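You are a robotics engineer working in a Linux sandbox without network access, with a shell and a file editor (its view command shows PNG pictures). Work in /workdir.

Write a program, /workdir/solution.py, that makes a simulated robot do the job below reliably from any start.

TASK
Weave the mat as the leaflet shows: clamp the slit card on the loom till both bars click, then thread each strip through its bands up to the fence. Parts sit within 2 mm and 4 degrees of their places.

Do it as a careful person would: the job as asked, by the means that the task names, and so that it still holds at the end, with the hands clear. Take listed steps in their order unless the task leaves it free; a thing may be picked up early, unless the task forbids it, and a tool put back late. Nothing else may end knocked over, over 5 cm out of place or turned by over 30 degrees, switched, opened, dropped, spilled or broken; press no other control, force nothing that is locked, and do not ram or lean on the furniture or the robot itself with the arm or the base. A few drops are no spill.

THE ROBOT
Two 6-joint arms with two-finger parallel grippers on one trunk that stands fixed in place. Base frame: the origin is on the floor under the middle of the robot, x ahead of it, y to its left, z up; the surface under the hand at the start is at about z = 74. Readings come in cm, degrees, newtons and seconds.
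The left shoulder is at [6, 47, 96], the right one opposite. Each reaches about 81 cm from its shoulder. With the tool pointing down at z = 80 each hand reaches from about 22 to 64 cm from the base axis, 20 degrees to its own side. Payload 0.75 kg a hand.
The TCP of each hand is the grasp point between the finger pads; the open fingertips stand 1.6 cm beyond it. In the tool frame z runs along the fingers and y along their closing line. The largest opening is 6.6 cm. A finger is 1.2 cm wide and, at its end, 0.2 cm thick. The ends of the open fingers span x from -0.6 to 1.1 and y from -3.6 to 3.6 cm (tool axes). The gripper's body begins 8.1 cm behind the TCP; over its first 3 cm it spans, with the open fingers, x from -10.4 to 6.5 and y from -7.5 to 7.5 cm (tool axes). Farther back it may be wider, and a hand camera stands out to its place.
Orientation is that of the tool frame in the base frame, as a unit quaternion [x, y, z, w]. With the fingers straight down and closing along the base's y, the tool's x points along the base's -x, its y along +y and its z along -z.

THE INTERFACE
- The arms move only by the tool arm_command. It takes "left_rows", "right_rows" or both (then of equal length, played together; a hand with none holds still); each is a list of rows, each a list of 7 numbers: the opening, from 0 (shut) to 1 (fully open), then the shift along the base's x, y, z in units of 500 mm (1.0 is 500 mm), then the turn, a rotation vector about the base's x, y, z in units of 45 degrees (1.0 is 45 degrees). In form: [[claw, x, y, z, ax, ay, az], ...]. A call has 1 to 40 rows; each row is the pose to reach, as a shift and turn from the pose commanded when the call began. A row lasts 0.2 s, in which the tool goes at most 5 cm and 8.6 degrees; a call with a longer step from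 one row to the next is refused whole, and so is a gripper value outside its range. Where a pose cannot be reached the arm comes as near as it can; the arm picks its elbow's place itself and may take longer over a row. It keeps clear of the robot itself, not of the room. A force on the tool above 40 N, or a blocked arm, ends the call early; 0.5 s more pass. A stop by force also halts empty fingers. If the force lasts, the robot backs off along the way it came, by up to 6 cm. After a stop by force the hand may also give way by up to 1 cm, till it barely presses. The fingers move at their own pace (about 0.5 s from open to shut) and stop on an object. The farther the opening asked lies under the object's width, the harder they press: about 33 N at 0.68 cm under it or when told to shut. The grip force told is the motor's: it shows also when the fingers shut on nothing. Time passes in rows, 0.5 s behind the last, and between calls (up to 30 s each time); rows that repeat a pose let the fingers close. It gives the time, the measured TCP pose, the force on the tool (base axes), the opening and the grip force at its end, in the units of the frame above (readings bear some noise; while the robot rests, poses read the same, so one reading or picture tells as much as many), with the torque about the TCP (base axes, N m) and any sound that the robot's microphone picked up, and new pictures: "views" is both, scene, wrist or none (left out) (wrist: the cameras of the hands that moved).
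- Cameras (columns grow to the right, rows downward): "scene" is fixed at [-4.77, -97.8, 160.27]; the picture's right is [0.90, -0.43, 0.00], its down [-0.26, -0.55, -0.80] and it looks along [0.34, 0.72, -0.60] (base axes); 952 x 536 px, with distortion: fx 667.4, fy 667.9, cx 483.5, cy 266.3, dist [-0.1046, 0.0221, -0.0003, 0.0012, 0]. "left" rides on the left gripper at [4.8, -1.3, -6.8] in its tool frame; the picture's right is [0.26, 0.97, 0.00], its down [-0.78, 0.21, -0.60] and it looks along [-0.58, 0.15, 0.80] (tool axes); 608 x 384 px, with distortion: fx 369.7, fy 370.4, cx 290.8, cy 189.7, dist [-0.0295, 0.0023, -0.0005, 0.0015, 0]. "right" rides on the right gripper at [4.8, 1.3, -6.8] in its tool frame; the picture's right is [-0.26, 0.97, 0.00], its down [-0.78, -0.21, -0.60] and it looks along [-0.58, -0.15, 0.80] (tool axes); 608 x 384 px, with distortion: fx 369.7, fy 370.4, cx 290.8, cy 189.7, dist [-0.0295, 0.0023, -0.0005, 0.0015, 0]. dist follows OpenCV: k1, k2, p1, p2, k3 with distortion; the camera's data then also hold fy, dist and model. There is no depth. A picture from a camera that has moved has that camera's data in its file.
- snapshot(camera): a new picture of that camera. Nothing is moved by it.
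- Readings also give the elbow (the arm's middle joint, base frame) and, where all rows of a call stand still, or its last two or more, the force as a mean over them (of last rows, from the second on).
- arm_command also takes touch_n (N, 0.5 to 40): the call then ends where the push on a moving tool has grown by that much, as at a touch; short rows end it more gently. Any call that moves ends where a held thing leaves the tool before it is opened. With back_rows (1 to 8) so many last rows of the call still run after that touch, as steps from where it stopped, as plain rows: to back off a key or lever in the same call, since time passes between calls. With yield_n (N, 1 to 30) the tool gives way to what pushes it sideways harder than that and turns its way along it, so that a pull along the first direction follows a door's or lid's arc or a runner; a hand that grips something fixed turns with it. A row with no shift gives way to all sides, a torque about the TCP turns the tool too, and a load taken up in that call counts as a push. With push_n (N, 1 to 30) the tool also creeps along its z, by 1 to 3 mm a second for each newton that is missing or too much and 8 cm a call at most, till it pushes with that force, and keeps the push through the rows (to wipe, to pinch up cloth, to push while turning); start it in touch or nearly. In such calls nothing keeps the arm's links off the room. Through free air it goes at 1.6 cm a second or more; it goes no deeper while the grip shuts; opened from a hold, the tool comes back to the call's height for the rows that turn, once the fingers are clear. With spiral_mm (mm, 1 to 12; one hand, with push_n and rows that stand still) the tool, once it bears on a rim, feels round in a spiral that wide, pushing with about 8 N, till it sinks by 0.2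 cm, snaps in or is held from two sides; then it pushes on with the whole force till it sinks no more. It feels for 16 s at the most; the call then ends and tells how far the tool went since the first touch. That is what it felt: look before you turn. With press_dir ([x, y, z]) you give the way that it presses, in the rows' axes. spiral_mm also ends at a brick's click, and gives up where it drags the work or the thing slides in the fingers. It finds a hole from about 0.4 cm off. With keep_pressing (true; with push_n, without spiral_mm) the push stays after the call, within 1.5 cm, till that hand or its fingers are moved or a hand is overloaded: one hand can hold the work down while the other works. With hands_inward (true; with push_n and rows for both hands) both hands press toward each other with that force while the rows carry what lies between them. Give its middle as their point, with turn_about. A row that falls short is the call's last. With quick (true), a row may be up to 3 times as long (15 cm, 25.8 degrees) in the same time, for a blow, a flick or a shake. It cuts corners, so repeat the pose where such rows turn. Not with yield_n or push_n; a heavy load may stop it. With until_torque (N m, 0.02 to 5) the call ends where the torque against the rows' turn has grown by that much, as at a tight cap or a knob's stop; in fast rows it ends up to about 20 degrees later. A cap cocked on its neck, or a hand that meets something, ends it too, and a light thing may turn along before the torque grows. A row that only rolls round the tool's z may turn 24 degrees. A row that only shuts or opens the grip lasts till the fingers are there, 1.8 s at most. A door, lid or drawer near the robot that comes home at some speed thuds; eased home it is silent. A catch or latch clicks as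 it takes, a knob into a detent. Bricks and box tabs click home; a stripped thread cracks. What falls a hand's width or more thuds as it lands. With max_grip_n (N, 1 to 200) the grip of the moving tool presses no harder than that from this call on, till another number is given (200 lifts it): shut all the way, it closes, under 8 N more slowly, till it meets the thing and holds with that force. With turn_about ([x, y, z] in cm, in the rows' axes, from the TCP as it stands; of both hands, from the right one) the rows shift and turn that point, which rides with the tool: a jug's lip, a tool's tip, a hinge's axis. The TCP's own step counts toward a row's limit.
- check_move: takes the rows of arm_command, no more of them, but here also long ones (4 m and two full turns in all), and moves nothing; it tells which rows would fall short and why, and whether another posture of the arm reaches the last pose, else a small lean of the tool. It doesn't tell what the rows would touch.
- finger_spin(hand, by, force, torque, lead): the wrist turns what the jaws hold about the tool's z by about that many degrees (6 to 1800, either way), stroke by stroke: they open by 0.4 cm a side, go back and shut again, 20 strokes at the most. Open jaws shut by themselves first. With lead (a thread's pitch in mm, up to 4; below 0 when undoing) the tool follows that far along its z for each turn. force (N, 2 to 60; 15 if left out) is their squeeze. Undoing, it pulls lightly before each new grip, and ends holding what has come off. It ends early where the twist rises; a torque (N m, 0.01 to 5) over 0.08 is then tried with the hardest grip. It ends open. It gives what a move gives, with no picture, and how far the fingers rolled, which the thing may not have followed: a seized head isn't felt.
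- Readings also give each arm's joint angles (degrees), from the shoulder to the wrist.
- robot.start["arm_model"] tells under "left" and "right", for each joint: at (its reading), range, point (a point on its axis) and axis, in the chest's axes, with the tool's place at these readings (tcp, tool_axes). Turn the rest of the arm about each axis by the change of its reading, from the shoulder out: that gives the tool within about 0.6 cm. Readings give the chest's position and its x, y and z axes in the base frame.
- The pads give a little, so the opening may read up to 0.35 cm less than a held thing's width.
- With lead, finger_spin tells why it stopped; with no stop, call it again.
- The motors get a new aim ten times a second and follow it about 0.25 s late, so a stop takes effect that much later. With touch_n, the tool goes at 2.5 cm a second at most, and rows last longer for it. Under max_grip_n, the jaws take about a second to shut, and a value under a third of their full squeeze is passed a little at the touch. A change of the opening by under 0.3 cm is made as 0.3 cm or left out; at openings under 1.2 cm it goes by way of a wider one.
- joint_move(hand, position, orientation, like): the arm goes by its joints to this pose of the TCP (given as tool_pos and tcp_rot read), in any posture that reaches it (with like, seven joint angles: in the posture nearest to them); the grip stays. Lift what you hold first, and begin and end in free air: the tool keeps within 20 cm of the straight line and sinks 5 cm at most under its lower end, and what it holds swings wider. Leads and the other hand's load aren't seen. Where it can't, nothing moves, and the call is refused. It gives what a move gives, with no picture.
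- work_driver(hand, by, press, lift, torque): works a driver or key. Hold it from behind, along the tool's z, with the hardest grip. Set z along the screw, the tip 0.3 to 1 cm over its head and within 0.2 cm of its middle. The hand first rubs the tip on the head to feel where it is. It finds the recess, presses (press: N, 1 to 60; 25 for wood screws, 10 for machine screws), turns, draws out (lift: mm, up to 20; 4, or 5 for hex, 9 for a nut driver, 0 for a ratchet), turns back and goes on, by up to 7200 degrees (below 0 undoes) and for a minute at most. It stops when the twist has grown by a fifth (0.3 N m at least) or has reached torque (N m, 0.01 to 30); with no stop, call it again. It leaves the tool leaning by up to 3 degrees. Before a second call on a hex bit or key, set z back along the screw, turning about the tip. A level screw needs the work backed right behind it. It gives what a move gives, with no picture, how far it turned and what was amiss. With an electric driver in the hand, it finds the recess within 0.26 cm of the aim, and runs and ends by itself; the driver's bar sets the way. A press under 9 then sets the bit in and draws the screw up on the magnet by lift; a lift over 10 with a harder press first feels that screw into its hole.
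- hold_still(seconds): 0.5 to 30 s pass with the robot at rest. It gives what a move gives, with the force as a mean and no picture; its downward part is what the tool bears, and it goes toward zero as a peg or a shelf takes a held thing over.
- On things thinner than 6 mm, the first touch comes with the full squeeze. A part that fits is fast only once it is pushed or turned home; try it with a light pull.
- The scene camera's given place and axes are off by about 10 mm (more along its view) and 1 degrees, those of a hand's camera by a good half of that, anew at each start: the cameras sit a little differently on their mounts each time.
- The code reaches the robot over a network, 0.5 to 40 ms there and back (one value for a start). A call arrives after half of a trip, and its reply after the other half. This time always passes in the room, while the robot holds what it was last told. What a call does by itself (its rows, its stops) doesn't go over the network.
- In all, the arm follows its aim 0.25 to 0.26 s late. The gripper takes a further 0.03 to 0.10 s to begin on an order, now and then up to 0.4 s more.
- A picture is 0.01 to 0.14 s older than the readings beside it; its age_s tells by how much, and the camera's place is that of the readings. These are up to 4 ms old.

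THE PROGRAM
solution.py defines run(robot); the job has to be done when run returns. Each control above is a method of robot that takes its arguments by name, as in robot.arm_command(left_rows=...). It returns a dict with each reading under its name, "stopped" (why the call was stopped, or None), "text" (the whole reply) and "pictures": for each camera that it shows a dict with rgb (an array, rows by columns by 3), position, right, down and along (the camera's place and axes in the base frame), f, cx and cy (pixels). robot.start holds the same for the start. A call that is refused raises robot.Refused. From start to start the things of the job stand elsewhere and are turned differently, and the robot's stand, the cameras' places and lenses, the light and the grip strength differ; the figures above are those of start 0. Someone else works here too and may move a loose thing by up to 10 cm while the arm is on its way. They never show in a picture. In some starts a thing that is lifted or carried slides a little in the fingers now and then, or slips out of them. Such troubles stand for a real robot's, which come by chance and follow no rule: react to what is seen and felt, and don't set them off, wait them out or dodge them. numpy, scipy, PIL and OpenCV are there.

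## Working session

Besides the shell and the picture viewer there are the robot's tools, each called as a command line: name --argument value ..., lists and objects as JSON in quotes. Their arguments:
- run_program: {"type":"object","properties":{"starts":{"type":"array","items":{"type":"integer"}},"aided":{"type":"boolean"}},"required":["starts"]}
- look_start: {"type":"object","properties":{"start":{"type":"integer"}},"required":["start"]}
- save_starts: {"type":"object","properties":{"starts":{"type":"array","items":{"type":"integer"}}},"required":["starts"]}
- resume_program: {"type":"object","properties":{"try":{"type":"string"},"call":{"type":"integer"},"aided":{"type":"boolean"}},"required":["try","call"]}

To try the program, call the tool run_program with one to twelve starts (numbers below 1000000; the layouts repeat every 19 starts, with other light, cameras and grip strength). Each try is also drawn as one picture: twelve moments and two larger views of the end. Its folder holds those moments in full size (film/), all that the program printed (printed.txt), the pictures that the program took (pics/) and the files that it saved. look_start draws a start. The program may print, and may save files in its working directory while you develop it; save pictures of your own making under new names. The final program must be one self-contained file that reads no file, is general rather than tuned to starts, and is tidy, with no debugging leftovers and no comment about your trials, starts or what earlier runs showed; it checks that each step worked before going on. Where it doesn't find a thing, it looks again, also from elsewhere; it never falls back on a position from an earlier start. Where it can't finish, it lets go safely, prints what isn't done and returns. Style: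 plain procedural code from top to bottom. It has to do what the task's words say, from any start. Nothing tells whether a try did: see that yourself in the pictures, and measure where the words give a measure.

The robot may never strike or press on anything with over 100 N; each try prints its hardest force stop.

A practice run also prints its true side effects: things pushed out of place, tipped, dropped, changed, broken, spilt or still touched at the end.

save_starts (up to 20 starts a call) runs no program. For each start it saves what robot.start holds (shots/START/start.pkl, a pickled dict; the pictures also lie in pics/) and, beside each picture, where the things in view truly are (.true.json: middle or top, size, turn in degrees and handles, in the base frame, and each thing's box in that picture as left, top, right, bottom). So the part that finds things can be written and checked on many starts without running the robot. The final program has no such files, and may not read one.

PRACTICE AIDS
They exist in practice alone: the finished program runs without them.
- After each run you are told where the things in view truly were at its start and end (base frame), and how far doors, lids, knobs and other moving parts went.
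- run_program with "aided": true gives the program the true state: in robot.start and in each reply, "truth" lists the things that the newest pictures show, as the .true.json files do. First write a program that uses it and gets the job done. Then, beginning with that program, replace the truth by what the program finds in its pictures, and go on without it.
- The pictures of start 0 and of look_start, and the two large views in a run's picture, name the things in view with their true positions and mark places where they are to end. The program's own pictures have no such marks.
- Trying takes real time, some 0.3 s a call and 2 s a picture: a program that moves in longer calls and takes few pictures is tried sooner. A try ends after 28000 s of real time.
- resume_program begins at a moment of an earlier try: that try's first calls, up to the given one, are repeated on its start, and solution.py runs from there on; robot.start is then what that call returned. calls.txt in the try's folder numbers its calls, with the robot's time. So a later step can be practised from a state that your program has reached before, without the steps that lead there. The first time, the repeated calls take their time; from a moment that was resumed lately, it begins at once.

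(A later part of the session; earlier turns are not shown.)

```bash
cd /workdir && cat src/p1_frames.py src/p2_shapes.py src/p3_edges.py
```

```text
"""Weaves the card mat: card onto the pegs, two bars clicked on, six strips threaded up to the fence.

Lengths are in cm and angles in radians. A pose is a 4 x 4 matrix.
"""
import cv2
import numpy as np
from scipy.spatial.transform import Rotation

HANDS = ('left', 'right')
OTHER = {'left': 'right', 'right': 'left'}
DEG = np.pi / 180
RNG = np.random.default_rng(0)


# ---------------------------------------------------------------- poses

def unit(v):
    v = np.asarray(v, float)
    return v / np.linalg.norm(v, axis=-1, keepdims=True)


def frame(position, axes=np.eye(3)):
    T = np.eye(4)
    T[:3, :3], T[:3, 3] = axes, position
    return T


def shift(x=0, y=0, z=0):
    return frame([x, y, z])


def turn(axis, angle):
    i, j = {'x': (1, 2), 'y': (2, 0), 'z': (0, 1)}[axis]
    T = np.eye(4)
    T[i, i] = T[j, j] = np.cos(angle)
    T[j, i] = np.sin(angle)
    T[i, j] = -T[j, i]
    return T


def inv(T):
    return frame(-T[:3, :3].T @ T[:3, 3], T[:3, :3].T)


def step(d):
    """The motion with shift d[:3] and rotation vector d[3:]."""
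    return frame(d[:3], cv2.Rodrigues(np.array(d[3:], float))[0])


def twist(T):
    """Shift and rotation vector of a motion."""
    return np.r_[T[:3, 3], Rotation.from_matrix(T[:3, :3]).as_rotvec()]


def apply(T, points):
    return np.asarray(points, float) @ T[:3, :3].T + T[:3, 3]


def adjoint(T):
    """Carries a small motion from frame T into the frame that T is given in."""
    A, (x, y, z) = np.zeros((6, 6)), T[:3, 3]
    A[:3, :3] = A[3:, 3:] = T[:3, :3]
    A[:3, 3:] = np.array([[0, -z, y], [z, 0, -x], [-y, x, 0]]) @ T[:3, :3]
    return A


# ---------------------------------------------------------------- shapes of the things
# The loom's origin is on its top, amid the pegs, with y towards the fence. Each part has its
# origin in the middle of its underside, and the loom's axes when it is in its place.

TABLE_Z, BOARD_THICKNESS, LOOM_HEIGHT = 74., .9, 2.8
PEG_X, PEG_Y, PEG_HEIGHT = 8.6, 5., 1.27
LANE_PITCH, PLATE_HEIGHT, PLATE_START, BANDS_START, FENCE_Y = 2.4, .18, -10.5, -7., 8.26
CARD_THICKNESS, CARD_HALF, BAR_HEIGHT, STRIP_HALF, TAB_HEIGHT = .07, 11.2, 1.4, 8.2, 2.

COLOURS = {
    'table': (75, 73, 72), 'board': (125, 165, 135), 'wood': (235, 195, 130), 'wood side': (130, 98, 45),
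    'walnut': (140, 95, 65), 'walnut side': (70, 45, 28), 'line': (235, 220, 195), 'brass': (175, 110, 20),
    'card': (235, 232, 226), 'card tab': (175, 172, 165), 'slit': (40, 40, 36), 'hole': (140, 150, 110),
    'red': (220, 80, 85), 'blue': (90, 145, 215), 'yellow': (240, 215, 95),
    'red tab': (140, 25, 30), 'blue tab': (25, 60, 125), 'yellow tab': (180, 140, 25),
    'finger': (38, 35, 30), 'unknown': (100, 100, 100)}
MATERIALS = list(COLOURS)
UNKNOWN = MATERIALS.index('unknown')


def flat(outline, z):
    return [(x, y, z) for x, y in outline]


def rect(x0, x1, y0, y1):
    return [(x0, y0), (x1, y0), (x1, y1), (x0, y1)]


def circle(x, y, radius, corners=8):
    radius /= np.cos(np.pi / corners)
    return [(x + radius * np.cos(a), y + radius * np.sin(a)) for a in np.arange(corners) * 2 * np.pi / corners]


def walls(low, high, material):
    return [([low[i - 1], low[i], high[i], high[i - 1]], material) for i in range(len(low))]


def prism(outline, z0, z1, top, side):
    return [(flat(outline, z1), top)] + walls(flat(outline, z0), flat(outline, z1), side)


def lane_x(lane):
    return (lane - 2.5) * LANE_PITCH


def board_faces():
    return [(flat(rect(-18, 40, -30, 30), 0), 'board')]


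def loom_faces():
    faces = prism(rect(-12, 12, PLATE_START, 9.5), .1 - LOOM_HEIGHT, 0, 'wood', 'wood side')
    faces += prism(rect(-7.4, 7.4, PLATE_START, -7.13), 0, PLATE_HEIGHT, 'walnut', 'walnut')
    faces += prism(rect(-7.4, 7.4, 7.13, FENCE_Y), 0, PLATE_HEIGHT, 'walnut', 'walnut')
    faces += prism(rect(-7.4, 7.4, FENCE_Y, 9.37), 0, .91, 'walnut', 'walnut side')
    for x in np.arange(-3, 4) * LANE_PITCH:
        faces.append((flat(rect(x - .08, x + .08, -10.4, -7.25), PLATE_HEIGHT + .005), 'line'))
    for x, y in rect(-PEG_X, PEG_X, -PEG_Y, PEG_Y):
        foot, neck, tip = (flat(circle(x, y, r), z) for r, z in ((.25, 0), (.25, 1.07), (.125, PEG_HEIGHT)))
        faces += walls(foot, neck, 'brass') + walls(neck, tip, 'brass') + [(tip, 'brass')]
    return faces


def card_faces():
    low, high = CARD_THICKNESS, .49
    faces = [(flat(rect(-CARD_HALF, CARD_HALF, BANDS_START, -BANDS_START), low), 'card')]
    faces += [(flat(circle(x, y, .325), low + .005), 'hole') for x, y in rect(-PEG_X, PEG_X, -PEG_Y, PEG_Y)]
    for x in (-CARD_HALF, CARD_HALF - .05):
        faces += prism(rect(x, x + .05, -1.6, 1.6), 0, TAB_HEIGHT, 'card tab', 'card tab')
    for lane in range(6):
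        x0, x1 = lane_x(lane) - 1.08, lane_x(lane) + 1.08
        mouth = rect(x0, x1, low, high - low)
        for y in BANDS_START + 2 * np.arange(1 - lane % 2, 7, 2):
            faces += [(flat(rect(x0, x1, y, y + 2), high), 'card'), ([(x, y, z) for x, z in mouth], 'slit'),
                      ([(x, y + 2, z) for x, z in mouth[::-1]], 'slit')]
    return faces


def bar_faces():
    return (prism(rect(-.8, .8, -6.6, 6.6), .05, BAR_HEIGHT, 'walnut', 'walnut side')
            + [(flat(circle(0, y, .32), BAR_HEIGHT + .005), 'slit') for y in (-PEG_Y, PEG_Y)])


def strip_faces(colour):
    end = STRIP_HALF
    outline = [(-.85, -end), (.85, -end), (.85, end - .94), (.3, end), (-.3, end), (-.85, end - .94)]
    tab = prism(rect(-.85, .85, -end, .05 - end), 0, TAB_HEIGHT - .05, colour + ' tab', colour + ' tab')
    return [(flat(outline, .05), colour)] + tab


def finger_faces(gap):
    """Both fingers in the tool's frame; their roots only hide what is behind them."""
    a, b, a2, b2 = (.9, 0, 1.6), (-.092, 0, 1.577), (.9, .177, 1.6), (-.092, .177, 1.577)
    c, d, e, f = (2.086, 2.83, -4.4), (-2.25, .595, -4.4), (2., .595, -4.4), (-2.25, 2.83, -4.4)
    blade = [[a, b, d], [a, d, e], [a, e, c], [a, c, a2], [a2, c, f, b2], [b, b2, f, d], [a, a2, b2, b]]
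    root = [(-3., -4.), (-3., -8.), (3.6, -8.), (3.6, -5.7), (2.25, -3.9)]
    inner, outer = ([(x, y, z) for x, z in root] for y in (.45, 3.4))
    faces = [(face, 'finger') for face in blade] + walls(outer, inner, 'unknown') + [(inner, 'unknown')]
    return [([(x, side * (y + gap / 2), z) for x, y, z in face[::side]], material)
            for side in (1, -1) for face, material in faces]


def build(faces, spacing=.3):
    """A model from convex faces (corners anticlockwise from outside), with points along their edges."""
    corners = [np.array(face, float) for face, _ in faces]
    a, b = np.vstack(corners), np.vstack([np.roll(face, -1, 0) for face in corners])
    owner = np.repeat(np.arange(len(faces)), [len(face) for face in corners])
    length = np.linalg.norm(b - a, axis=1)
    count = np.maximum(1, np.round(length / spacing)).astype(int)
    edge = np.repeat(np.arange(len(a)), count)
    share = np.concatenate([(np.arange(n) + .5) / n for n in count])
    return dict(a=a, b=b, first=np.searchsorted(owner, np.arange(len(faces))),
                normal=unit([np.cross(face, np.roll(face, -1, 0)).sum(0) for face in corners]),
                material=np.array([MATERIALS.index(material) for _, material in faces]),
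                points=a[edge] + share[:, None] * (b - a)[edge], along=unit(b - a)[edge],
                face=owner[edge], size=(length / count)[edge])


# ---------------------------------------------------------------- fitting shapes to pictures

def tone(rgb):
    """Log brightness and two log colour ratios: their steps hardly depend on the light."""
    mix = np.array([[.2, .2, .2], [.7, -.7, 0], [.4, .4, -.8]], np.float32)
    return np.log(np.asarray(rgb, np.float32) + 20) @ mix.T


TONES = tone(list(COLOURS.values()))


def prepare(picture):
    """A view: the picture freed of lens distortion, with its camera matrix."""
    K = np.array([[picture['f'], 0, picture['cx']], [0, picture.get('fy', picture['f']), picture['cy']], [0, 0, 1]])
    rgb = np.ascontiguousarray(picture['rgb'], np.float32)
    size, lens = rgb.shape[1::-1], np.array(picture.get('dist', np.zeros(5)), float)
    maps = cv2.initUndistortRectifyMap(K, lens, None, K, size, cv2.CV_32FC1)
    rgb = cv2.remap(rgb, *maps, cv2.INTER_LINEAR, borderMode=cv2.BORDER_REPLICATE)
    return dict(rgb=cv2.GaussianBlur(rgb, (0, 0), .6), K=K, size=np.array(size), blurred={})


def project(view, points):
    K = view['K']
    return points[..., :2] / np.maximum(points[..., 2:], .1) * [K[0, 0], K[1, 1]] + K[:2, 2]


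def rays(view, pixels):
    K = view['K']
    return np.c_[(pixels - K[:2, 2]) / [K[0, 0], K[1, 1]], np.ones(len(pixels))]


def in_picture(view, points):
    pixel = project(view, points)
    return (points[..., 2] > 1) & np.all((pixel > 4) & (pixel < view['size'] - 5), -1)


def lookup(image, pixels):
    pixels = np.ascontiguousarray(pixels, np.float32)
    return cv2.remap(image, pixels, None, cv2.INTER_LINEAR, borderMode=cv2.BORDER_REPLICATE)


def cast(scene, ray):
    """Depth and material of what each ray meets first; scene lists models with their poses in the camera."""
    depth, material = np.full(len(ray), 1e4), np.zeros(len(ray), int)
    for model, T in scene:
        eye = inv(T)[:3, 3]
        r = (ray @ T[:3, :3]).astype(np.float32)
        sides = np.cross(model['a'] - eye, model['b'] - eye).astype(np.float32)
        height = np.sum(model['normal'] * (model['a'][model['first']] - eye), 1)
        face, i = np.nonzero(np.logical_and.reduceat(sides @ r.T <= 0, model['first']) & (height < -1e-6)[:, None])
        d = height[face] / np.minimum(np.sum(model['normal'][face] * r[i], 1), -1e-9)
        order = np.argsort(-d)
        order = order[d[order] < depth[i[order]]]
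        depth[i[order]], material[i[order]] = d[order], model['material'][face[order]]
    return depth, material


def edge_geometry(view, model, T, ids):
    """Pixels of edge points, their outward normals, how they move with the model, and their lengths."""
    X = model['points'][ids]
    P = apply(T, X)
    pixel = project(view, P)
    along = project(view, P + .01 * model['along'][ids] @ T[:3, :3].T) - pixel
    scale = np.linalg.norm(along, axis=1) + 1e-9
    normal = np.c_[-along[:, 1], along[:, 0]] / scale[:, None]
    z = np.maximum(P[:, 2], .1)[:, None, None]
    lens = view['K'][0, 0] / z * (T[:2, :3] - P[:, :2, None] / z * T[2, :3])
    return pixel, normal, np.concatenate([lens, np.cross(X[:, None], lens)], 2), 100 * scale * model['size'][ids]


def visible_edges(view, model, T, others):
    """The edge points that should show, with the step in tone that is expected across each."""
    P = apply(T, model['points'])
    facing = np.sum(model['normal'][model['face']] * (inv(T)[:3, 3] - model['points']), 1) > 0
    ids = np.nonzero(facing & in_picture(view, P) & (model['material'][model['face']] != UNKNOWN))[0]
    if len(ids) == 0:
        return ids, None
    pixel, normal, _, _ = edge_geometry(view, model, T, ids)
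    probes = np.vstack([pixel + offset * normal for offset in (-.4, .15, 1.5)])
    depth, met = (x.reshape(3, -1) for x in cast(others + [(model, T)], rays(view, probes)))
    own = model['material'][model['face'][ids]]
    keep = (met[0] == own) & (met[1] != own) & np.all(met != UNKNOWN, 0) & (depth[1] > P[ids, 2] * .99)
    return ids[keep], unit(TONES[own[keep]] - TONES[met[1][keep]] + 1e-6)


def agreement(found, expected):
    return np.sum(found * expected, -1) / (np.sqrt(np.sum(found * found, -1)) + .08)


def contrast_score(view, pixel, normal, expected, blur):
    """How well the picture's steps in tone agree with the expected ones; one row of points per guess."""
    if blur not in view['blurred']:
        view['blurred'][blur] = cv2.GaussianBlur(tone(view['rgb']), (0, 0), .6 * blur)
    image = view['blurred'][blur]
    found = lookup(image, pixel - blur * normal) - lookup(image, pixel + blur * normal)
    inside = np.all((pixel > 0) & (pixel < view['size'] - 1), -1)
    return np.mean(np.maximum(agreement(found, expected), 0) ** 2 * inside, 1)


def find_edges(view, pixel, normal, expected, reach):
    """Offset along each normal to the best fitting edge, and how well that edge fits."""
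    offsets = np.arange(-reach - 3., reach + 4)
    line = pixel[:, None] + offsets[None, :, None] * normal[:, None]
    side = (normal[:, ::-1] * [1, -1])[:, None]
    rgb = sum(lookup(view['rgb'], line + k * side) for k in (-1, 0, 1)) / 3
    tones = tone(rgb)
    fits = agreement(tones[:, :-4] - tones[:, 4:], expected[:, None])
    slope = np.linalg.norm(rgb[:, 1:-3] - rgb[:, 3:-1], axis=2)
    fits = np.maximum(fits[:, 1:-1], 0) * (slope[:, 1:-1] >= slope[:, :-2]) * (slope[:, 1:-1] > slope[:, 2:])
    best = np.argmax(fits ** 2 * np.exp(-.5 * (offsets[3:-3] / reach) ** 2), 1)
    row = np.arange(len(pixel))
    lo, mid, hi = (np.log(slope[row, best + k] + 1) for k in range(3))
    return offsets[3:-3][best] + np.clip(.5 * (hi - lo) / np.maximum(2 * mid - lo - hi, 1e-6), -.5, .5), fits[row, best]


def narrow_down(view, model, T, cov, others):
    """Draws guesses from the pose's uncertainty and narrows them down to those that fit the picture."""
    mean, spread, prior = np.zeros(6), cov * 1.5, np.linalg.inv(cov)
    for _ in range(8):
        pose = T @ step(mean)
        ids, expected = visible_edges(view, model, pose, others)
        if len(ids) < 8:
            break
        pixel, normal, J, size = edge_geometry(view, model, pose, ids)
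        sigma = np.sqrt(np.median(np.einsum('nij,jk,nik->n', J, spread, J)) / 2)
        if sigma < 1.5:
            break
        some = RNG.choice(len(ids), 150, p=size / size.sum())
        guesses = RNG.normal(size=(1200 if sigma > 6 else 400, 6)) @ np.linalg.cholesky(spread).T
        moved = pixel[some] + (guesses @ J[some].reshape(-1, 6).T).reshape(len(guesses), -1, 2)
        score = contrast_score(view, moved, normal[some], expected[some], 6 if sigma > 12 else 3 if sigma > 5 else 1.5)
        score -= .001 * np.sum((guesses + mean) @ prior * (guesses + mean), 1)
        best = guesses[np.argsort(-score)[:12]]
        mean, spread = mean + best[:5].mean(0), .7 * np.cov(best.T) + .04 * spread
    return mean


def fit_pose(view, model, T, cov, others):
    """Fits a model's edges to the picture, starting from pose T with covariance cov.

    Gives the correction d, the evidence for it (info, pull), and the length and share of the edges found.
    """
    d, prior = narrow_down(view, model, T, cov, others), np.linalg.inv(cov)
    for reach in (5, 4, 3, 2, 2):
        pose = T @ step(d)
        if reach in (5, 3):
            ids, expected = visible_edges(view, model, pose, others)
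        if len(ids) < 8:
            return dict(share=0., length=0., due=0.)
        pixel, normal, J, size = edge_geometry(view, model, pose, ids)
        offset, fits = find_edges(view, pixel, normal, expected, reach)
        J, size = np.einsum('ni,nij->nj', normal, J), np.minimum(size, 10)
        target = offset + J @ d
        for _ in range(4):
            weight = (fits > .3) * fits * size / 8 / (1 + ((target - J @ d) / (.45 * reach)) ** 2) ** 2
            info, pull = J.T @ (J * weight[:, None]), J.T @ (weight * target)
            d = np.linalg.solve(info + prior, pull)
    good = (fits > .3) & (np.abs(target - J @ d) < 1.3)
    DEBUG['fit'] = (pixel, good)  #D
    return dict(d=d, info=info, pull=pull, share=size[good].sum() / size.sum(), length=size[good].sum(), due=size.sum())
```

```bash
cd /workdir && cat src/p4_state.py src/p5_arms.py
```

```text
# ---------------------------------------------------------------- arm geometry
# Six joints: waist, shoulder, elbow, forearm roll, wrist pitch, wrist roll. Poses are from the shoulder.

SHOULDER = {'left': shift(6, 47, 96), 'right': shift(6, -47, 96)}
UPPER_ARM, FOREARM, HAND_LENGTH, WRIST_REACH = (5.955, 30.), 30., 19.975, 59.8
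LINKS = [(np.eye(4), 'z'), (np.eye(4), 'y'), (shift(UPPER_ARM[0], 0, UPPER_ARM[1]), 'y'),
         (shift(FOREARM), 'x'), (np.eye(4), 'y'), (np.eye(4), 'x')]
FLANGE = turn('y', np.pi / 2) @ shift(z=HAND_LENGTH)
JOINT_LOW, JOINT_HIGH = DEG * np.array([[-170, -100, -80, -165, 10, -170], [170, 68, 85, 165, 120, 170]])


def link_poses(q):
    """The pose of each link, and last that of the tool."""
    poses = [np.eye(4)]
    for (link, axis), angle in zip(LINKS, q):
        poses.append(poses[-1] @ link @ turn(axis, angle))
    return poses[1:] + [poses[-1] @ FLANGE]


def joint_motions(poses):
    """The motion of the tool, in its own frame, for a turn of each joint."""
    back = inv(poses[6])
    return np.array([adjoint(back @ T)[:, 3 + 'xyz'.index(axis)] for T, (_, axis) in zip(poses, LINKS)]).T


def joints_for(T):
    """Joint angles for a tool pose, and the wrist's distance from the shoulder."""
    wrist = T[:3, 3] - HAND_LENGTH * T[:3, 2]
    upper, crank, distance = np.hypot(*UPPER_ARM), np.arctan2(*UPPER_ARM), np.linalg.norm(wrist)
    rise, bend = np.arccos(np.clip([(upper ** 2 + distance ** 2 - FOREARM ** 2) / (2 * upper * distance),
                                    (upper ** 2 + FOREARM ** 2 - distance ** 2) / (2 * upper * FOREARM)], -1, 1))
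    q = [np.arctan2(wrist[1], wrist[0]), np.arccos(wrist[2] / distance) - rise - crank, np.pi / 2 - bend + crank]
    M = turn('y', -q[1] - q[2]) @ turn('z', -q[0]) @ T @ turn('y', -np.pi / 2)
    q += [np.arctan2(M[1, 0], -M[2, 0]), np.arccos(np.clip(M[0, 0], -1, 1)), np.arctan2(M[0, 1], M[0, 2])]
    return np.array(q), distance


# ---------------------------------------------------------------- what is known, and how well
# One Kalman filter holds the errors of both arms, the mounts of the cameras and the poses of all things.

POSE, PARENT, SLOT, MODEL = {}, {}, {}, {}
COV = np.zeros((132, 132))
JOINTS, GAP = {}, {}


def declare(name, value, sigma, parent=None):
    """Begins, or begins anew, the estimate of a pose or of an arm's six joint offsets."""
    slot = SLOT.setdefault(name, slice(6 * len(SLOT), 6 * len(SLOT) + 6))
    POSE[name], PARENT[name] = value, parent
    COV[slot] = COV[:, slot] = 0
    loosen(name, sigma)


def loosen(name, sigma, about=np.eye(4)):
    """Allows for a motion of that size, in the given frame, which nobody has seen."""
    A = adjoint(about) * sigma
    COV[SLOT[name], SLOT[name]] += A @ A.T


def locate(name):
    """A pose in the base frame, and how it moves with the filter's state."""
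    if name is None:
        return np.eye(4), np.zeros((6, len(COV)))
    T, J = locate(PARENT[name])
    local, own = POSE[name], np.eye(6)
    if name.endswith(' arm'):
        poses = link_poses(JOINTS[name.split()[0]] + POSE[name])
        local, own = poses[6], joint_motions(poses)
    J = adjoint(inv(local)) @ J
    J[:, SLOT[name]] += own
    return T @ local, J


def relate(name, viewer):
    (T, J), (V, JV) = locate(name), locate(viewer)
    T = inv(V) @ T
    return T, J - adjoint(inv(T)) @ JV


def where(name, viewer=None):
    return relate(name, viewer)[0]


def attach(name, parent):
    """From now on the thing moves with that parent."""
    POSE[name], J = relate(name, parent)
    PARENT[name] = parent
    F = np.eye(len(COV))
    F[SLOT[name]] = J
    COV[:] = F @ COV @ F.T


def correct(name, viewer, info, pull):
    """Takes in evidence about the pose of one thing as seen from another."""
    before, expected, change = dict(POSE), where(name, viewer), np.zeros(len(COV))
    for _ in range(3):
        T, J = relate(name, viewer)
        gain = COV @ J.T @ np.linalg.inv(np.eye(6) + info @ J @ COV @ J.T)
        change = gain @ (pull + info @ (J @ change - twist(inv(expected) @ T)))
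        for key, slot in SLOT.items():
            POSE[key] = before[key] + change[slot] if key.endswith(' arm') else before[key] @ step(change[slot])
    COV[:] -= gain @ info @ J @ COV
    COV[:] = (COV + COV.T) / 2


def measure(view, name, tries=1):
    """The best fit of a thing's shape near its expected pose."""
    camera = view['camera']
    T, J = relate(name, camera)
    others = [(MODEL[key], where(key, camera)) for key in MODEL if key != name]
    fits = []
    while len(fits) < tries and not any(fit['share'] > .93 or fit['due'] == 0 for fit in fits):
        fits.append(fit_pose(view, MODEL[name], T, 2 * J @ COV @ J.T + 30 * SHAPE_ERROR, others))
        fits[-1]['drawn'] = DEBUG.pop('fit', None)  #D
    return max(fits, key=lambda fit: fit['share'] * fit['length'])


SHAPE_ERROR = np.diag([.015, .015, .025, .002, .002, .001]) ** 2


def track(view, name, tries=1, share=.55):
    """Corrects the estimates by a thing's edges in the view; tells whether the thing was seen."""
    fit = measure(view, name, tries)
    seen = fit['share'] > share and fit['length'] > 120
    note_fit(view, name, fit, seen)  #D
    if seen:
        soften = np.linalg.inv(np.eye(6) + fit['info'] @ SHAPE_ERROR)
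        correct(name, view['camera'], soften @ fit['info'], soften @ fit['pull'])
    return seen


# ---------------------------------------------------------------- driving the arms
# The joints sag under the arm's weight and stick by friction, so each aim leads its goal by both.

ROBOT, AIM, CLAW, BIAS, BAND, FORCE, VIEW = {}, {}, {}, {}, {}, {}, {}
STICKING = DEG * np.array([.25, .72, .4, .2, .13, .28])
SAG = DEG * np.array([0, .16, .16, .8, .5, 0]) * .0785


class Trouble(Exception):
    """A step went wrong."""


def read_pose(reply, hand):
    return frame(reply[hand + '_tool_pos'], Rotation.from_quat(reply[hand + '_tcp_rot']).as_matrix())


def take_readings(reply):
    for hand in HANDS:
        q = joints_for(inv(SHOULDER[hand]) @ read_pose(reply, hand))[0]
        loosen(hand + ' arm', .002 * np.sqrt(np.abs(q - JOINTS.get(hand, q))))
        declare(hand, np.eye(4), [.025, .025, .025, .001, .001, .001], hand + ' arm')
        JOINTS[hand], FORCE[hand] = q, np.array(reply[hand + '_contact_force'])
        if GAP.get(hand) != reply[hand + '_finger_gap']:
            GAP[hand] = reply[hand + '_finger_gap']
            MODEL[hand] = build(finger_faces(GAP[hand]), .1)
    note_reply(reply)  #D
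    return reply


def aimed_pose(hand, q):
    return SHOULDER[hand] @ link_poses(q)[6]


def sag(q):
    poses = link_poses(q)
    elbow, wrist = poses[2][:3, 3], poses[3][:3, 3]
    weights = [(1, elbow / 2), (2, (elbow + wrist) / 2), (5, apply(poses[6], [1, 0, -11]))]
    levers = [sum(centre - T[:3, 3] for link, centre in weights if link >= i) for i, T in enumerate(poses[:6])]
    axes = [T[:3, 'xyz'.index(axis)] for T, (_, axis) in zip(poses, LINKS)]
    return SAG * np.sum(np.cross(levers, [0, 0, -1]) * axes, 1)


def reset_aim(hand):
    """Puts the aim to where the arm is, since rows count from it."""
    AIM[hand] = JOINTS[hand] - sag(JOINTS[hand])
    T = aimed_pose(hand, AIM[hand])
    take_readings(ROBOT['robot'].joint_move(hand=hand, position=T[:3, 3].tolist(),
                                            orientation=Rotation.from_matrix(T[:3, :3]).as_quat().tolist()))


def play(hand, aims, pace=4., **options):
    """Moves the aim through these joint angles, by at most pace cm a row."""
    steps = [AIM[hand]]
    for aim in aims:
        rate = joint_motions(link_poses((aim + steps[-1]) / 2)) @ (aim - steps[-1])
        count = int(max(np.linalg.norm(rate[:3]) / pace, np.linalg.norm(rate[3:]) / (1.8 * pace * DEG))) + 1
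        steps += list(np.linspace(steps[-1], aim, count + 1)[1:])
    while len(steps) > 1:
        start, rows = aimed_pose(hand, steps[0]), []
        while len(steps) > 1 and len(rows) < 40 and not (rows and np.linalg.norm(rows[-1][4:]) > 3.6):
            steps.pop(0)
            T = aimed_pose(hand, steps[0])
            rows.append([CLAW[hand], *(T[:3, 3] - start[:3, 3]) / 50, *twist(T @ inv(start))[3:] / (45 * DEG)])
        AIM[hand] = steps[0]
        order = {hand + '_rows': np.array(rows).tolist(), **(options if len(steps) == 1 else {})}
        reply = take_readings(ROBOT['robot'].arm_command(**order))
        if reply['stopped'] or 'out of reach' in reply['text']:
            reset_aim(hand)
            raise Trouble(f"the {hand} arm was stopped: {reply['stopped'] or 'out of reach'}")
    return reply


def follow(hand, goals, pace=4., free=True, **options):
    """Moves the joints through these angles; in free air, learns how far the aim has to lead."""
    start, aims = JOINTS[hand], []
    for last, goal in zip([start] + goals, goals):
        way = np.clip((goal - last) / (.1 * DEG), -1, 1)
        aims.append(goal - sag(goal) + BIAS[hand] + BAND[hand] * way)
    reply = play(hand, aims + aims[-1:], pace, **options)
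    if free:
        lag = AIM[hand] - JOINTS[hand] + sag(JOINTS[hand]) - BIAS[hand]
        slid = (np.abs(way) == 1) & ((JOINTS[hand] - last) * way > .1 * DEG)
        surprise = np.clip(lag - np.where(slid, BAND[hand] * way, np.clip(lag, -BAND[hand], BAND[hand])), -.4 * DEG, .4 * DEG)
        BIAS[hand] = np.clip(BIAS[hand] + .25 * surprise, -.6 * DEG, .6 * DEG)
        BAND[hand] = np.clip(BAND[hand] + .1 * surprise * way, .5 * STICKING, 1.8 * STICKING)
    return reply


def joints_at(hand, T):
    """The joint readings at which the tool truly has this pose, or None if it is out of reach."""
    q = joints_for(inv(POSE[hand + ' base']) @ T)[0] - POSE[hand + ' arm']
    straight = np.arctan2(*UPPER_ARM) - np.pi / 2
    bent = min(q[2], q[2] + POSE[hand + ' arm'][2]) > straight + 14 * DEG
    return q if bent and np.all((q > JOINT_LOW) & (q < JOINT_HIGH)) else None


def tool_at(hand, q):
    return POSE[hand + ' base'] @ link_poses(q + POSE[hand + ' arm'])[6]


def glide(hand, T, pace=1.5, **options):
    """Moves the tool in a straight line."""
    start = where(hand)
    way = twist(inv(start) @ T)
    count = int(np.linalg.norm(way[:3]) / pace * 1.1) + 1
    goals = [joints_at(hand, start @ step(way * k / count)) for k in range(1, count + 1)]
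    if any(q is None for q in goals):
        raise Trouble(f'the {hand} arm does not reach')
    return follow(hand, goals, max(pace, 1.5), **options)


def set_fingers(hand, gap, **options):
    CLAW[hand] = gap / 6.6
    return play(hand, [AIM[hand]] * 3, **options)


def take_view(camera, reply=None):
    picture = (reply or ROBOT['robot'].snapshot(camera=camera))['pictures'][camera]
    VIEW[camera] = dict(prepare(picture), camera=camera + ' camera')
    note_view(VIEW[camera], picture)  #D
    return VIEW[camera]


def calibrate_start(robot):
    """Starts all estimates, and finds each hand camera's place from the fingers in its picture."""
    ROBOT['robot'] = robot
    for hand in HANDS:
        declare(hand + ' base', SHOULDER[hand], [.6, .6, .3, .007, .007, 0])
        declare(hand + ' arm', np.zeros(6), DEG * np.array([.9, .7, .7, 2.5, 2.5, 1.5]), hand + ' base')
        CLAW[hand], BIAS[hand], BAND[hand] = 1., np.zeros(6), STICKING
    take_readings(robot.start)
    views = {}
    for camera, picture in robot.start['pictures'].items():
        axes = Rotation.from_matrix(np.transpose([picture['right'], picture['down'], picture['along']])).as_matrix()
        T = frame(picture['position'], axes)
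        if camera in HANDS:
            declare(camera + ' camera', inv(read_pose(robot.start, camera)) @ T, [.45, .45, .6, .008, .008, .008], camera)
        else:
            declare(camera + ' camera', T, [.8, .8, 1.3, .013, .013, .013])
        views[camera] = take_view(camera, robot.start)
    for hand in HANDS:
        track(views[hand], hand, tries=8, share=.8)
        reset_aim(hand)
    return views
```

```bash
cd /workdir && cat src/p6_plan.py src/p0_debug.py build.sh src/x_common.py src/x_common2.py src/x5.py
```

```text
# ---------------------------------------------------------------- keeping clear, choosing viewpoints

HAND_SPHERES = ([(0, y, -7.7, 2.5) for y in (-5.8, -3, 0, 3, 5.8)] + [(-8, y, -11.3, 3) for y in (-1, 1)]
                + [(-4.5, 0, -12, 2.2), (0, 0, -11.5, 3.4), (0, 0, -16, 4)])
FINGER_SPHERES = [(0, 1.5, -4, 2.3), (.2, .8, -1.4, 1.3), (.4, .1, 1, .6)]
BODY = 17
ARM_MARGIN = 3.


def pointing(heading, lean=0., spin=0.):
    """Tool axes: fingers down, leaning towards the heading; spin 0 has the camera look that way."""
    return turn('z', heading) @ turn('y', -lean) @ turn('z', spin) @ turn('y', np.pi)


def heading_to(hand, point):
    x, y, _ = point - SHOULDER[hand][:3, 3]
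    return np.arctan2(y, x)


def held_by(hand):
    return [name for name in MODEL if PARENT[name] == hand]


def spheres(hand, q):
    """Centres and radii of spheres round forearm and hand (the first BODY ones), fingers and load."""
    poses = [POSE[hand + ' base'] @ T for T in link_poses(q + POSE[hand + ' arm'])]
    own = HAND_SPHERES + [(*apply(POSE[hand + ' camera'], [0, 0, -.9]), 1.7)]
    own += [(x, side * (y + GAP[hand] / 2), z, r) for x, y, z, r in FINGER_SPHERES for side in (1, -1)]
    for name in held_by(hand):
        points = MODEL[name]['points']
        own += [(*p, 0) for p in apply(POSE[name], points[::len(points) // 50])]
    own = np.array(own)
    centres = np.vstack([apply(poses[3], [(-x, 0, 0) for x in range(0, 31, 6)]), apply(poses[6], own[:, :3])])
    return centres, np.r_[[4] * 6, own[:, 3]]


def obstacles(hand):
    """Boxes round what stands on the table, as their inverse poses and half sizes."""
    board = where('board')
    boxes = [(board, (-60, -90, -30), (90, 90, 0)),
             (board @ shift(19.5) @ turn('y', 36 * DEG), (0, -21.5, 0), (12, 21.5, 33.5)),
             (board, (2, -54, 0), (27, -31.5, 6.5))]
    for name, model in MODEL.items():
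        if name not in HANDS + ('board',) and PARENT[name] != hand:
            low, high = model['a'].min(0), model['a'].max(0)
            if name == 'loom':
                boxes += [(where(name), low, (*high[:2], 0)), (where(name), (-9, -5.3, 0), (9, *high[1:]))]
            else:
                boxes.append((where(name), low, high))
    return (np.array([inv(T @ frame(np.add(low, high) / 2)) for T, low, high in boxes]),
            np.array([np.subtract(high, low) / 2 for _, low, high in boxes]))


def room(body, boxes):
    """The least distance between spheres and boxes."""
    (centres, radii), (backs, halves) = body, boxes
    out = np.abs(centres @ backs[:, :3, :3].transpose(0, 2, 1) + backs[:, None, :3, 3]) - halves[:, None]
    return np.min(np.linalg.norm(np.maximum(out, 0), axis=2) + np.minimum(out.max(2), 0) - radii)


def apart(body, other):
    """The least distance between two sets of spheres."""
    return np.min(np.linalg.norm(body[0][:, None] - other[0], axis=2) - body[1][:, None] - other[1])


def plan_path(hand, goal):
    """Joint angles along a way to the goal that is as straight and low as the things allow, or None."""
    start, boxes, other = JOINTS[hand], obstacles(hand), spheres(OTHER[hand], JOINTS[OTHER[hand]])
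    middle = POSE[held_by(hand)[0]][:3, 3] if held_by(hand) else np.zeros(3)
    ends = [apply(tool_at(hand, q), middle) for q in (start, goal)]
    count = int(max(np.linalg.norm(ends[1] - ends[0]) / 3, np.abs(goal - start).max() / (6 * DEG))) + 2
    margin = min(1, *(room(spheres(hand, q), boxes) - .1 for q in (start, goal)))
    spacing = min(ARM_MARGIN, apart(spheres(hand, start), other) - .1)
    inward = unit((SHOULDER[hand][:3, 3] - np.mean(ends, 0)) * [1, 1, 0])
    for lift, pull in ((0, 0), (2, 0), (4, 0), (4, 5), (8, 0), (8, 5), (8, 12), (14, 5), (14, 15)):
        path = []
        for s in np.linspace(0, 1, count + lift // 2 + pull // 2 + 1)[1:]:
            T = tool_at(hand, start + s * (goal - start))
            detour = ([0, 0, lift] + pull * inward) * min(1, 4 * s, 4 - 4 * s)
            q = joints_at(hand, frame(ends[0] + s * (ends[1] - ends[0]) + detour - apply(T, middle)) @ T)
            body = None if q is None else spheres(hand, q)
            if body is None or room(body, boxes) < margin or apart(body, other) < spacing:
                break
            path.append(q)
        else:
            return path
    return None


def rest_pose(hand):
    side = np.sign(SHOULDER[hand][1, 3])
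    return shift(30, 38 * side, 98) @ pointing(-20 * DEG * side)


def travel(hand, T, **options):
    """Takes the tool to a pose in free air; the other arm makes way if it has to."""
    goal = joints_at(hand, T)
    if goal is None:
        raise Trouble(f'the {hand} arm does not reach')
    for mover in (OTHER[hand], hand, None):
        path = plan_path(hand, goal)
        if path:
            return follow(hand, path, **options)
        aside = mover and not held_by(mover) and plan_path(mover, joints_at(mover, rest_pose(mover)))
        if aside:
            say('make way', mover)  #D
            follow(mover, aside)
    raise Trouble(f'no free way for the {hand} arm')


def share_in_sight(view, camera, points, blockers):
    """The share of the points that a hand camera at that pose would show."""
    hand, seen = PARENT[view['camera']], apply(inv(camera), points)
    free = in_picture(view, seen) & (cast([(MODEL[hand], inv(POSE[view['camera']]))], seen)[0] > 1)
    centres = apply(inv(camera), blockers[0])
    nearest = np.clip(centres @ seen.T / np.sum(seen * seen, 1), 0, 1)[..., None] * seen
    return np.mean(free & np.all(np.linalg.norm(nearest - centres[:, None], axis=2) > blockers[1][:, None], 0))


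def viewpoint(hand, points, distance, facing=None, work=()):
    """A tool pose from which the hand's camera shows the points, clear of the other tool at its work poses."""
    other = OTHER[hand]
    bodies = [spheres(other, q) for q in (joints_at(other, T) for T in work) if q is not None]
    bodies = bodies + [spheres(other, JOINTS[other])] if held_by(other) else bodies
    bodies = bodies or [spheres(other, joints_at(other, rest_pose(other)))]
    target, boxes, mount = np.mean(points, 0), obstacles(hand), POSE[hand + ' camera']
    best = (-np.inf, None)
    for _ in range(900):
        side, lean, spin = DEG * RNG.uniform([-70, -10, -140], [70, 55, 140])
        T = pointing(heading_to(hand, target) + side, lean, spin)
        reach, sight = RNG.uniform(1, 1.6), (T @ mount)[:3, :3] @ unit([0, RNG.uniform(-.3, 0), 1])
        T = frame(target - apply(T, mount[:3, 3]) - reach * distance * sight) @ T
        q = joints_at(hand, T) if sight[2] < -.45 else None
        if q is None:
            continue
        score = -.4 * reach - .1 * np.abs(q - JOINTS[hand]).max() + (-.5 * sight[2] if facing is None else sight @ unit(facing))
        if score + 1.5 > best[0]:
            body = spheres(hand, q)
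            if room(body, boxes) > 2.5 and all(apart(body, worker) > ARM_MARGIN + 1.5 for worker in bodies):
                score += 1.5 * share_in_sight(VIEW[hand], T @ mount, points, bodies[0])
                best = max(best, (score, T), key=lambda pair: pair[0])
    if best[1] is None:
        raise Trouble(f'no viewpoint for the {hand} hand')
    return best[1]


import pickle, time, os, copy
DEBUG = dict(log=[], n=0, t=0, view=None, save=True)
def say(*a):
    print('%6.1f'%DEBUG['t'], '#%d'%DEBUG['n'], *[np.round(x,2).tolist() if isinstance(x,(np.ndarray,float)) else x for x in a],file=open('said.txt','a') if not os.path.exists('fake.py') else None)
def note_reply(reply):
    DEBUG['t']=reply['time']; DEBUG['n']+=bool(DEBUG['log'])
    DEBUG['log'].append(dict(n=DEBUG['n'],r={k:v for k,v in reply.items() if k!='pictures'},aim=dict(AIM),q=dict(JOINTS),bias=dict(BIAS),band=dict(BAND)))
    DEBUG['reply']=reply
    for l in reply['text'].split('\n'):
        if not l.startswith(('time','left_','right_','chest','left joints','right joints')) and l.strip(): say('TEXT',l[:200])
def note_view(view,picture):
    DEBUG['n']+= not any(picture is p for p in (DEBUG['reply'].get('pictures') or {}).values())
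    view['id']=len(DEBUG['log'])
    DEBUG['log'].append(dict(n=DEBUG['n'],camera=view['camera'],picture=picture,fits=[],state=dump_state()))
def dump_state():
    return dict(POSE=dict(POSE),PARENT=dict(PARENT),SLOT=dict(SLOT),COV=COV.copy(),JOINTS=dict(JOINTS),GAP=dict(GAP),MODEL=list(MODEL),AIM=dict(AIM),CLAW=dict(CLAW),BIAS=dict(BIAS),BAND=dict(BAND))
def note_fit(view,name,fit,seen):
    if fit['due']==0: return
    DEBUG['log'][view['id']]['fits'].append(dict(name=name,seen=seen,**fit))
def finish_log():
    pickle.dump(DEBUG['log'],open('log.pkl','wb'))
def show(T):
    d=twist(T); return np.r_[d[:3],d[3:]/DEG]
#!/bin/bash
# build.sh debug part... | final part...
cd /workdir; mode=$1; shift
if [ $mode = debug ]; then cat src/p0_debug.py "$@" > solution.py; else cat "$@" | grep -v '#D$' > solution.py; fi
python3 -c "import ast;ast.parse(open('solution.py').read())"
def from_truth(truth):
    cnt={}
    for t in truth:
        n=t['name']
        if 'yaw' not in t: continue
        T=frame(t['centre'][:2]+[t['foot_top_z'][0]])@turn('z',(t['yaw']+90)*DEG); s=[.3,.3,.04,.002,.002,.02]
        if n=='slit card': k,f='card',card_faces()
        elif n=='clamp bar': k,f='bar',bar_faces()
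        elif n.endswith('strip'): k,f=n.split()[0],strip_faces(n.split()[0])
        elif n=='weaving loom':
            k,f='loom',loom_faces(); T=T@shift(0,.5,0); declare('board',T,np.zeros(6)); MODEL['board']=build(board_faces(),5); T=T@shift(z=LOOM_HEIGHT)
        else: continue
        cnt[k]=cnt.get(k,0)+1; name=k if k in('loom','card') else f'{k} {cnt[k]}'
        declare(name,T,s); MODEL[name]=build(f)
def things(): return ['loom']+[n for n in MODEL if n not in HANDS+('board','loom')]
def look(hand,reply=None,tries=2):
    v=take_view(hand,reply); seen=[n for n in things() if track(v,n,tries)]; say('look',hand,seen); return seen
def down(yaw=0,tilt=0,toward=0):
    return turn('z',toward*DEG)@turn('y',-tilt*DEG)@turn('z',(yaw-toward)*DEG)@turn('y',np.pi)
def jgo(hand,T,pace=4.,**o):
    q=joints_at(hand,T); assert q is not None,(hand,show(T),joints_for(inv(SHOULDER[hand])@T))
    n=int(np.abs(q-JOINTS[hand]).max()/(12*DEG))+1
    return follow(hand,list(np.linspace(JOINTS[hand],q,n+1)[1:]),pace,**o)
def aimcam(hand,target,dist,R):
    M=POSE[hand+' camera']; p=np.array(target)-apply(R@M,dist*unit([0,-.1,1])); return frame(p)@R
def az(hand,p): d=np.array(p)-SHOULDER[hand][:3,3]; return np.arctan2(d[1],d[0])/DEG
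def view_at(hand,target,dist,yaw,tilt,side=0):
    a=az(hand,target)
    for t in range(tilt,70,5):
        T=aimcam(hand,target,dist,down(a+yaw,t,a+side))
        if joints_at(hand,T) is not None: break
    say('view',hand,T[:3,3],t)
    return look(hand,jgo(hand,T,views='wrist'))
def park(hand): jgo(hand,shift(32,36 if hand=='left' else -36,100)@down())
def settle(hand,T,pts=((0,0,1),),tol=.06,n=6,**o):
    for i in range(n):
        glide(hand,T,**o); e=apply(where(hand),pts)-apply(T,pts)
        if np.abs(e).max()<tol: break
    say('settle',hand,i+1,e.ravel())
def calib(robot):
    V=calibrate_start(robot); from_truth(robot.start['truth']); K=where('loom')[:3,3]
    park('right')
    for h in HANDS:
        for yaw,tilt,d in((0,5,30),(60,20,22),(-60,20,22)): view_at(h,K,d,yaw,tilt)
        park(h); say(h,POSE[h+' arm']/DEG,show(inv(SHOULDER[h])@POSE[h+' base']))
    return K
TIP=shift(-.4,0,-1.6)
def grip(at,yaw,lean,roll=0): return frame(at)@shift(z=.5*abs(np.sin(lean*DEG)))@turn('z',yaw*DEG)@turn('x',roll*DEG)@turn('y',np.pi-lean*DEG)@TIP
def pts_of(name,T=None):
    p=MODEL[name]['points']; return apply(where(name) if T is None else T,p[::len(p)//40])
def watch(hand,pts,d,facing=None,work=()):
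    return look(hand,travel(hand,viewpoint(hand,pts,d,facing,work),views='wrist'))
def feasible(hand,T,boxes):
    q=joints_at(hand,T)
    if q is None or q[2]<-60*DEG: return False
    c,r=spheres(hand,q); return room((c[:BODY],r[:BODY]),boxes)>.3
def choose(hand,name,cands,goals):
    b=obstacles(hand)
    for c in cands:
        G=grip(*c)
        if all(feasible(hand,shift(z=z)@T@G,b) for T in [where(name)]+goals for z in(0,5)): say('grip',name,c); return G
    raise Trouble('no grip')
def pick(hand,name,G,gap):
    look(hand,travel(hand,shift(z=5)@where(name)@G,views='wrist')); CLAW[hand]=gap/6.6
    settle(hand,shift(z=2)@where(name)@G,tol=.15)
    settle(hand,where(name)@G); look(hand)
    set_fingers(hand,0); say('gap',GAP[hand],show(inv(where(name)@G)@where(hand)))
    attach(name,hand); loosen(name,[.1,.1,.1,.02,.02,.02],G)
    glide(hand,shift(z=4.8)@where(hand))
def lower(hand,name,goal,holes):
    pts=apply(POSE[name],holes)
    settle(hand,where('loom')@goal@shift(z=1.6)@inv(POSE[name]),pts,.1,8); look(OTHER[hand])
    for z in(1.4,1.2,1.,.8,.5,.1):
        glide(hand,where('loom')@goal@shift(z=z)@inv(POSE[name]),free=z>1.2); say(z,show(inv(goal)@where(name,'loom')),FORCE[hand])
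        if z in(1.,.5): take_view(OTHER[hand])
    take_view(OTHER[hand])
def release(hand,name,gap):
    attach(name,'loom'); set_fingers(hand,gap); loosen(name,[.1,.1,.2,.02,.02,.01]); glide(hand,shift(z=4)@where(hand)); set_fingers(hand,6.6)
    look(OTHER[hand]); say(name,show(where(name,'loom')))
GIVE=DEG*np.array([.3,.16,.16,.8,.8,.8])
def press(hand,name):
    top=apply(where(name),[0,0,BAR_HEIGHT]); b=obstacles(hand)
    for lean in range(0,60,3):
        T=frame(top)@grip([0,0,0],heading_to(hand,top)/DEG,lean)
        if feasible(hand,T,b): break
    say('press lean',lean); CLAW[hand]=0
    travel(hand,shift(z=3)@T); settle(hand,shift(z=.4)@T,tol=.1); glide(hand,T,free=False); take_view(OTHER[hand])
    a0=AIM[hand]; P=link_poses(JOINTS[hand]); tq=joint_motions(P)[:3].T@(P[6][:3,:3].T@[0,0,-.01])
    for f in(5,10,15,20,25,30,36,42,50,58,66):
        play(hand,[a0+GIVE*tq*f]*2); say('press',f,where(hand)[:3,3]-T[:3,3],FORCE[hand],(AIM[hand]-JOINTS[hand]+sag(JOINTS[hand]))/DEG,tq*100)
        if FORCE[hand][2]>31: break
    take_view(OTHER[hand]); play(hand,[a0]); glide(hand,shift(z=4)@T); set_fingers(hand,6.6)
    loosen(name,[.1,.1,.2,.02,.02,.01]); loosen('loom',[.1,.1,0,0,0,.01]); look(OTHER[hand]); say(name,show(where(name,'loom')),show(where('loom')))
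LEANS=sorted(range(-45,46,5),key=abs)
def do_card():
    watch('left',pts_of('card'),24)
    G=choose('left','card',[([-CARD_HALF,0,.5],y,l) for l in LEANS for y in(-90,)],[where('loom')]); pick('left','card',G,2.)
    W=where('loom')@shift(z=2.2)@inv(POSE['card'])
    watch('right',pts_of('card',where('loom')@shift(z=1.5)),22,work=[W]); look('right',travel('left',W) and None); say('in hand',show(G@POSE['card']))
    lower('left','card',np.eye(4),flat(rect(-PEG_X,PEG_X,-PEG_Y,PEG_Y),0)[::2]); release('left','card',2.)
def do_bar(hand,x,rolls=(0,)):
    name=[n for n in MODEL if n.startswith('bar') and PARENT[n] is None and (where(n,'loom')[1,3]>0)==(hand=='left')][0]
    goal=shift(x,0,CARD_THICKNESS); s=1 if hand=='left' else -1
    watch(hand,pts_of(name),20)
    G=choose(hand,name,[([0,y*s,.35+.8*abs(np.sin(r*DEG))],-90*s,l,-r*s) for r in rolls for l in LEANS if abs(l)+r<=56 for y in(0,2)],[where('loom')@goal]); pick(hand,name,G,2.6)
    loosen(name,[.1,.1,.1,.01,.2,.01]); take_view(hand)
    W=where('loom')@goal@shift(z=2.2)@inv(POSE[name])
    watch(OTHER[hand],pts_of(name,W@POSE[name]),18,work=[W]); travel(hand,W); look(OTHER[hand]); say('in hand',show(G@POSE[name]),GAP[hand])
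    lower(hand,name,goal,[(0,-5,0),(0,5,0)]); release(hand,name,2.6); press(hand,name)
def do_strip(name,lane,dz=0,steps=None):
    hand='right'; goal=shift(lane_x(lane),FENCE_Y-STRIP_HALF,PLATE_HEIGHT+dz); L=lambda y,z=0:where('loom')@goal@shift(0,y-FENCE_Y,z)
    watch(hand,pts_of(name),20)
    G=choose(hand,name,[([0,-STRIP_HALF,.5],y,l) for l in LEANS for y in(0,180)],[L(-8),L(FENCE_Y)]); pick(hand,name,G,2.)
    look(hand); say('in hand',show(G@POSE[name]))
    W=lambda y,z=0:L(y,z)@inv(POSE[name])
    travel(hand,W(-7.8,1.5)); watch('left',apply(L(-7),flat(rect(-1.5,1.5,3,12)+rect(-1,1,7,9),0)),15,facing=[1,-.6,-.9],work=[W(-8),W(0)]); say('in hand',show(G@POSE[name]))
    pts=apply(POSE[name],[(0,8,0),(0,-8,0)])
    settle(hand,W(-7.8,.3),pts,.12); settle(hand,W(-7.6),pts,.12,3,free=False); look('left')
    for y in steps or list(np.arange(-6.5,8,1.))+[FENCE_Y]:
        if y==.5: watch('left',apply(L(8),flat(rect(-1.5,1.5,0,9)+rect(-1,1,3,7),0)),15,work=[W(0),W(8.5)])
        glide(hand,W(y),.7,free=False); say(y,(apply(where(name,'loom'),[(0,8.2,0),(0,-8.2,0)])-goal[:3,3]).ravel(),FORCE[hand])
        if y in(-4.5,-1.5,1.5,4.5): take_view('left')
    take_view('left'); release(hand,name,1.6)
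def run(robot):
    try:
        K=calib(robot)
        do_card(); do_bar('right',-PEG_X); do_bar('left',PEG_X); do_strip('red 2',0); do_strip('red 1',3)
    finally: finish_log()
```

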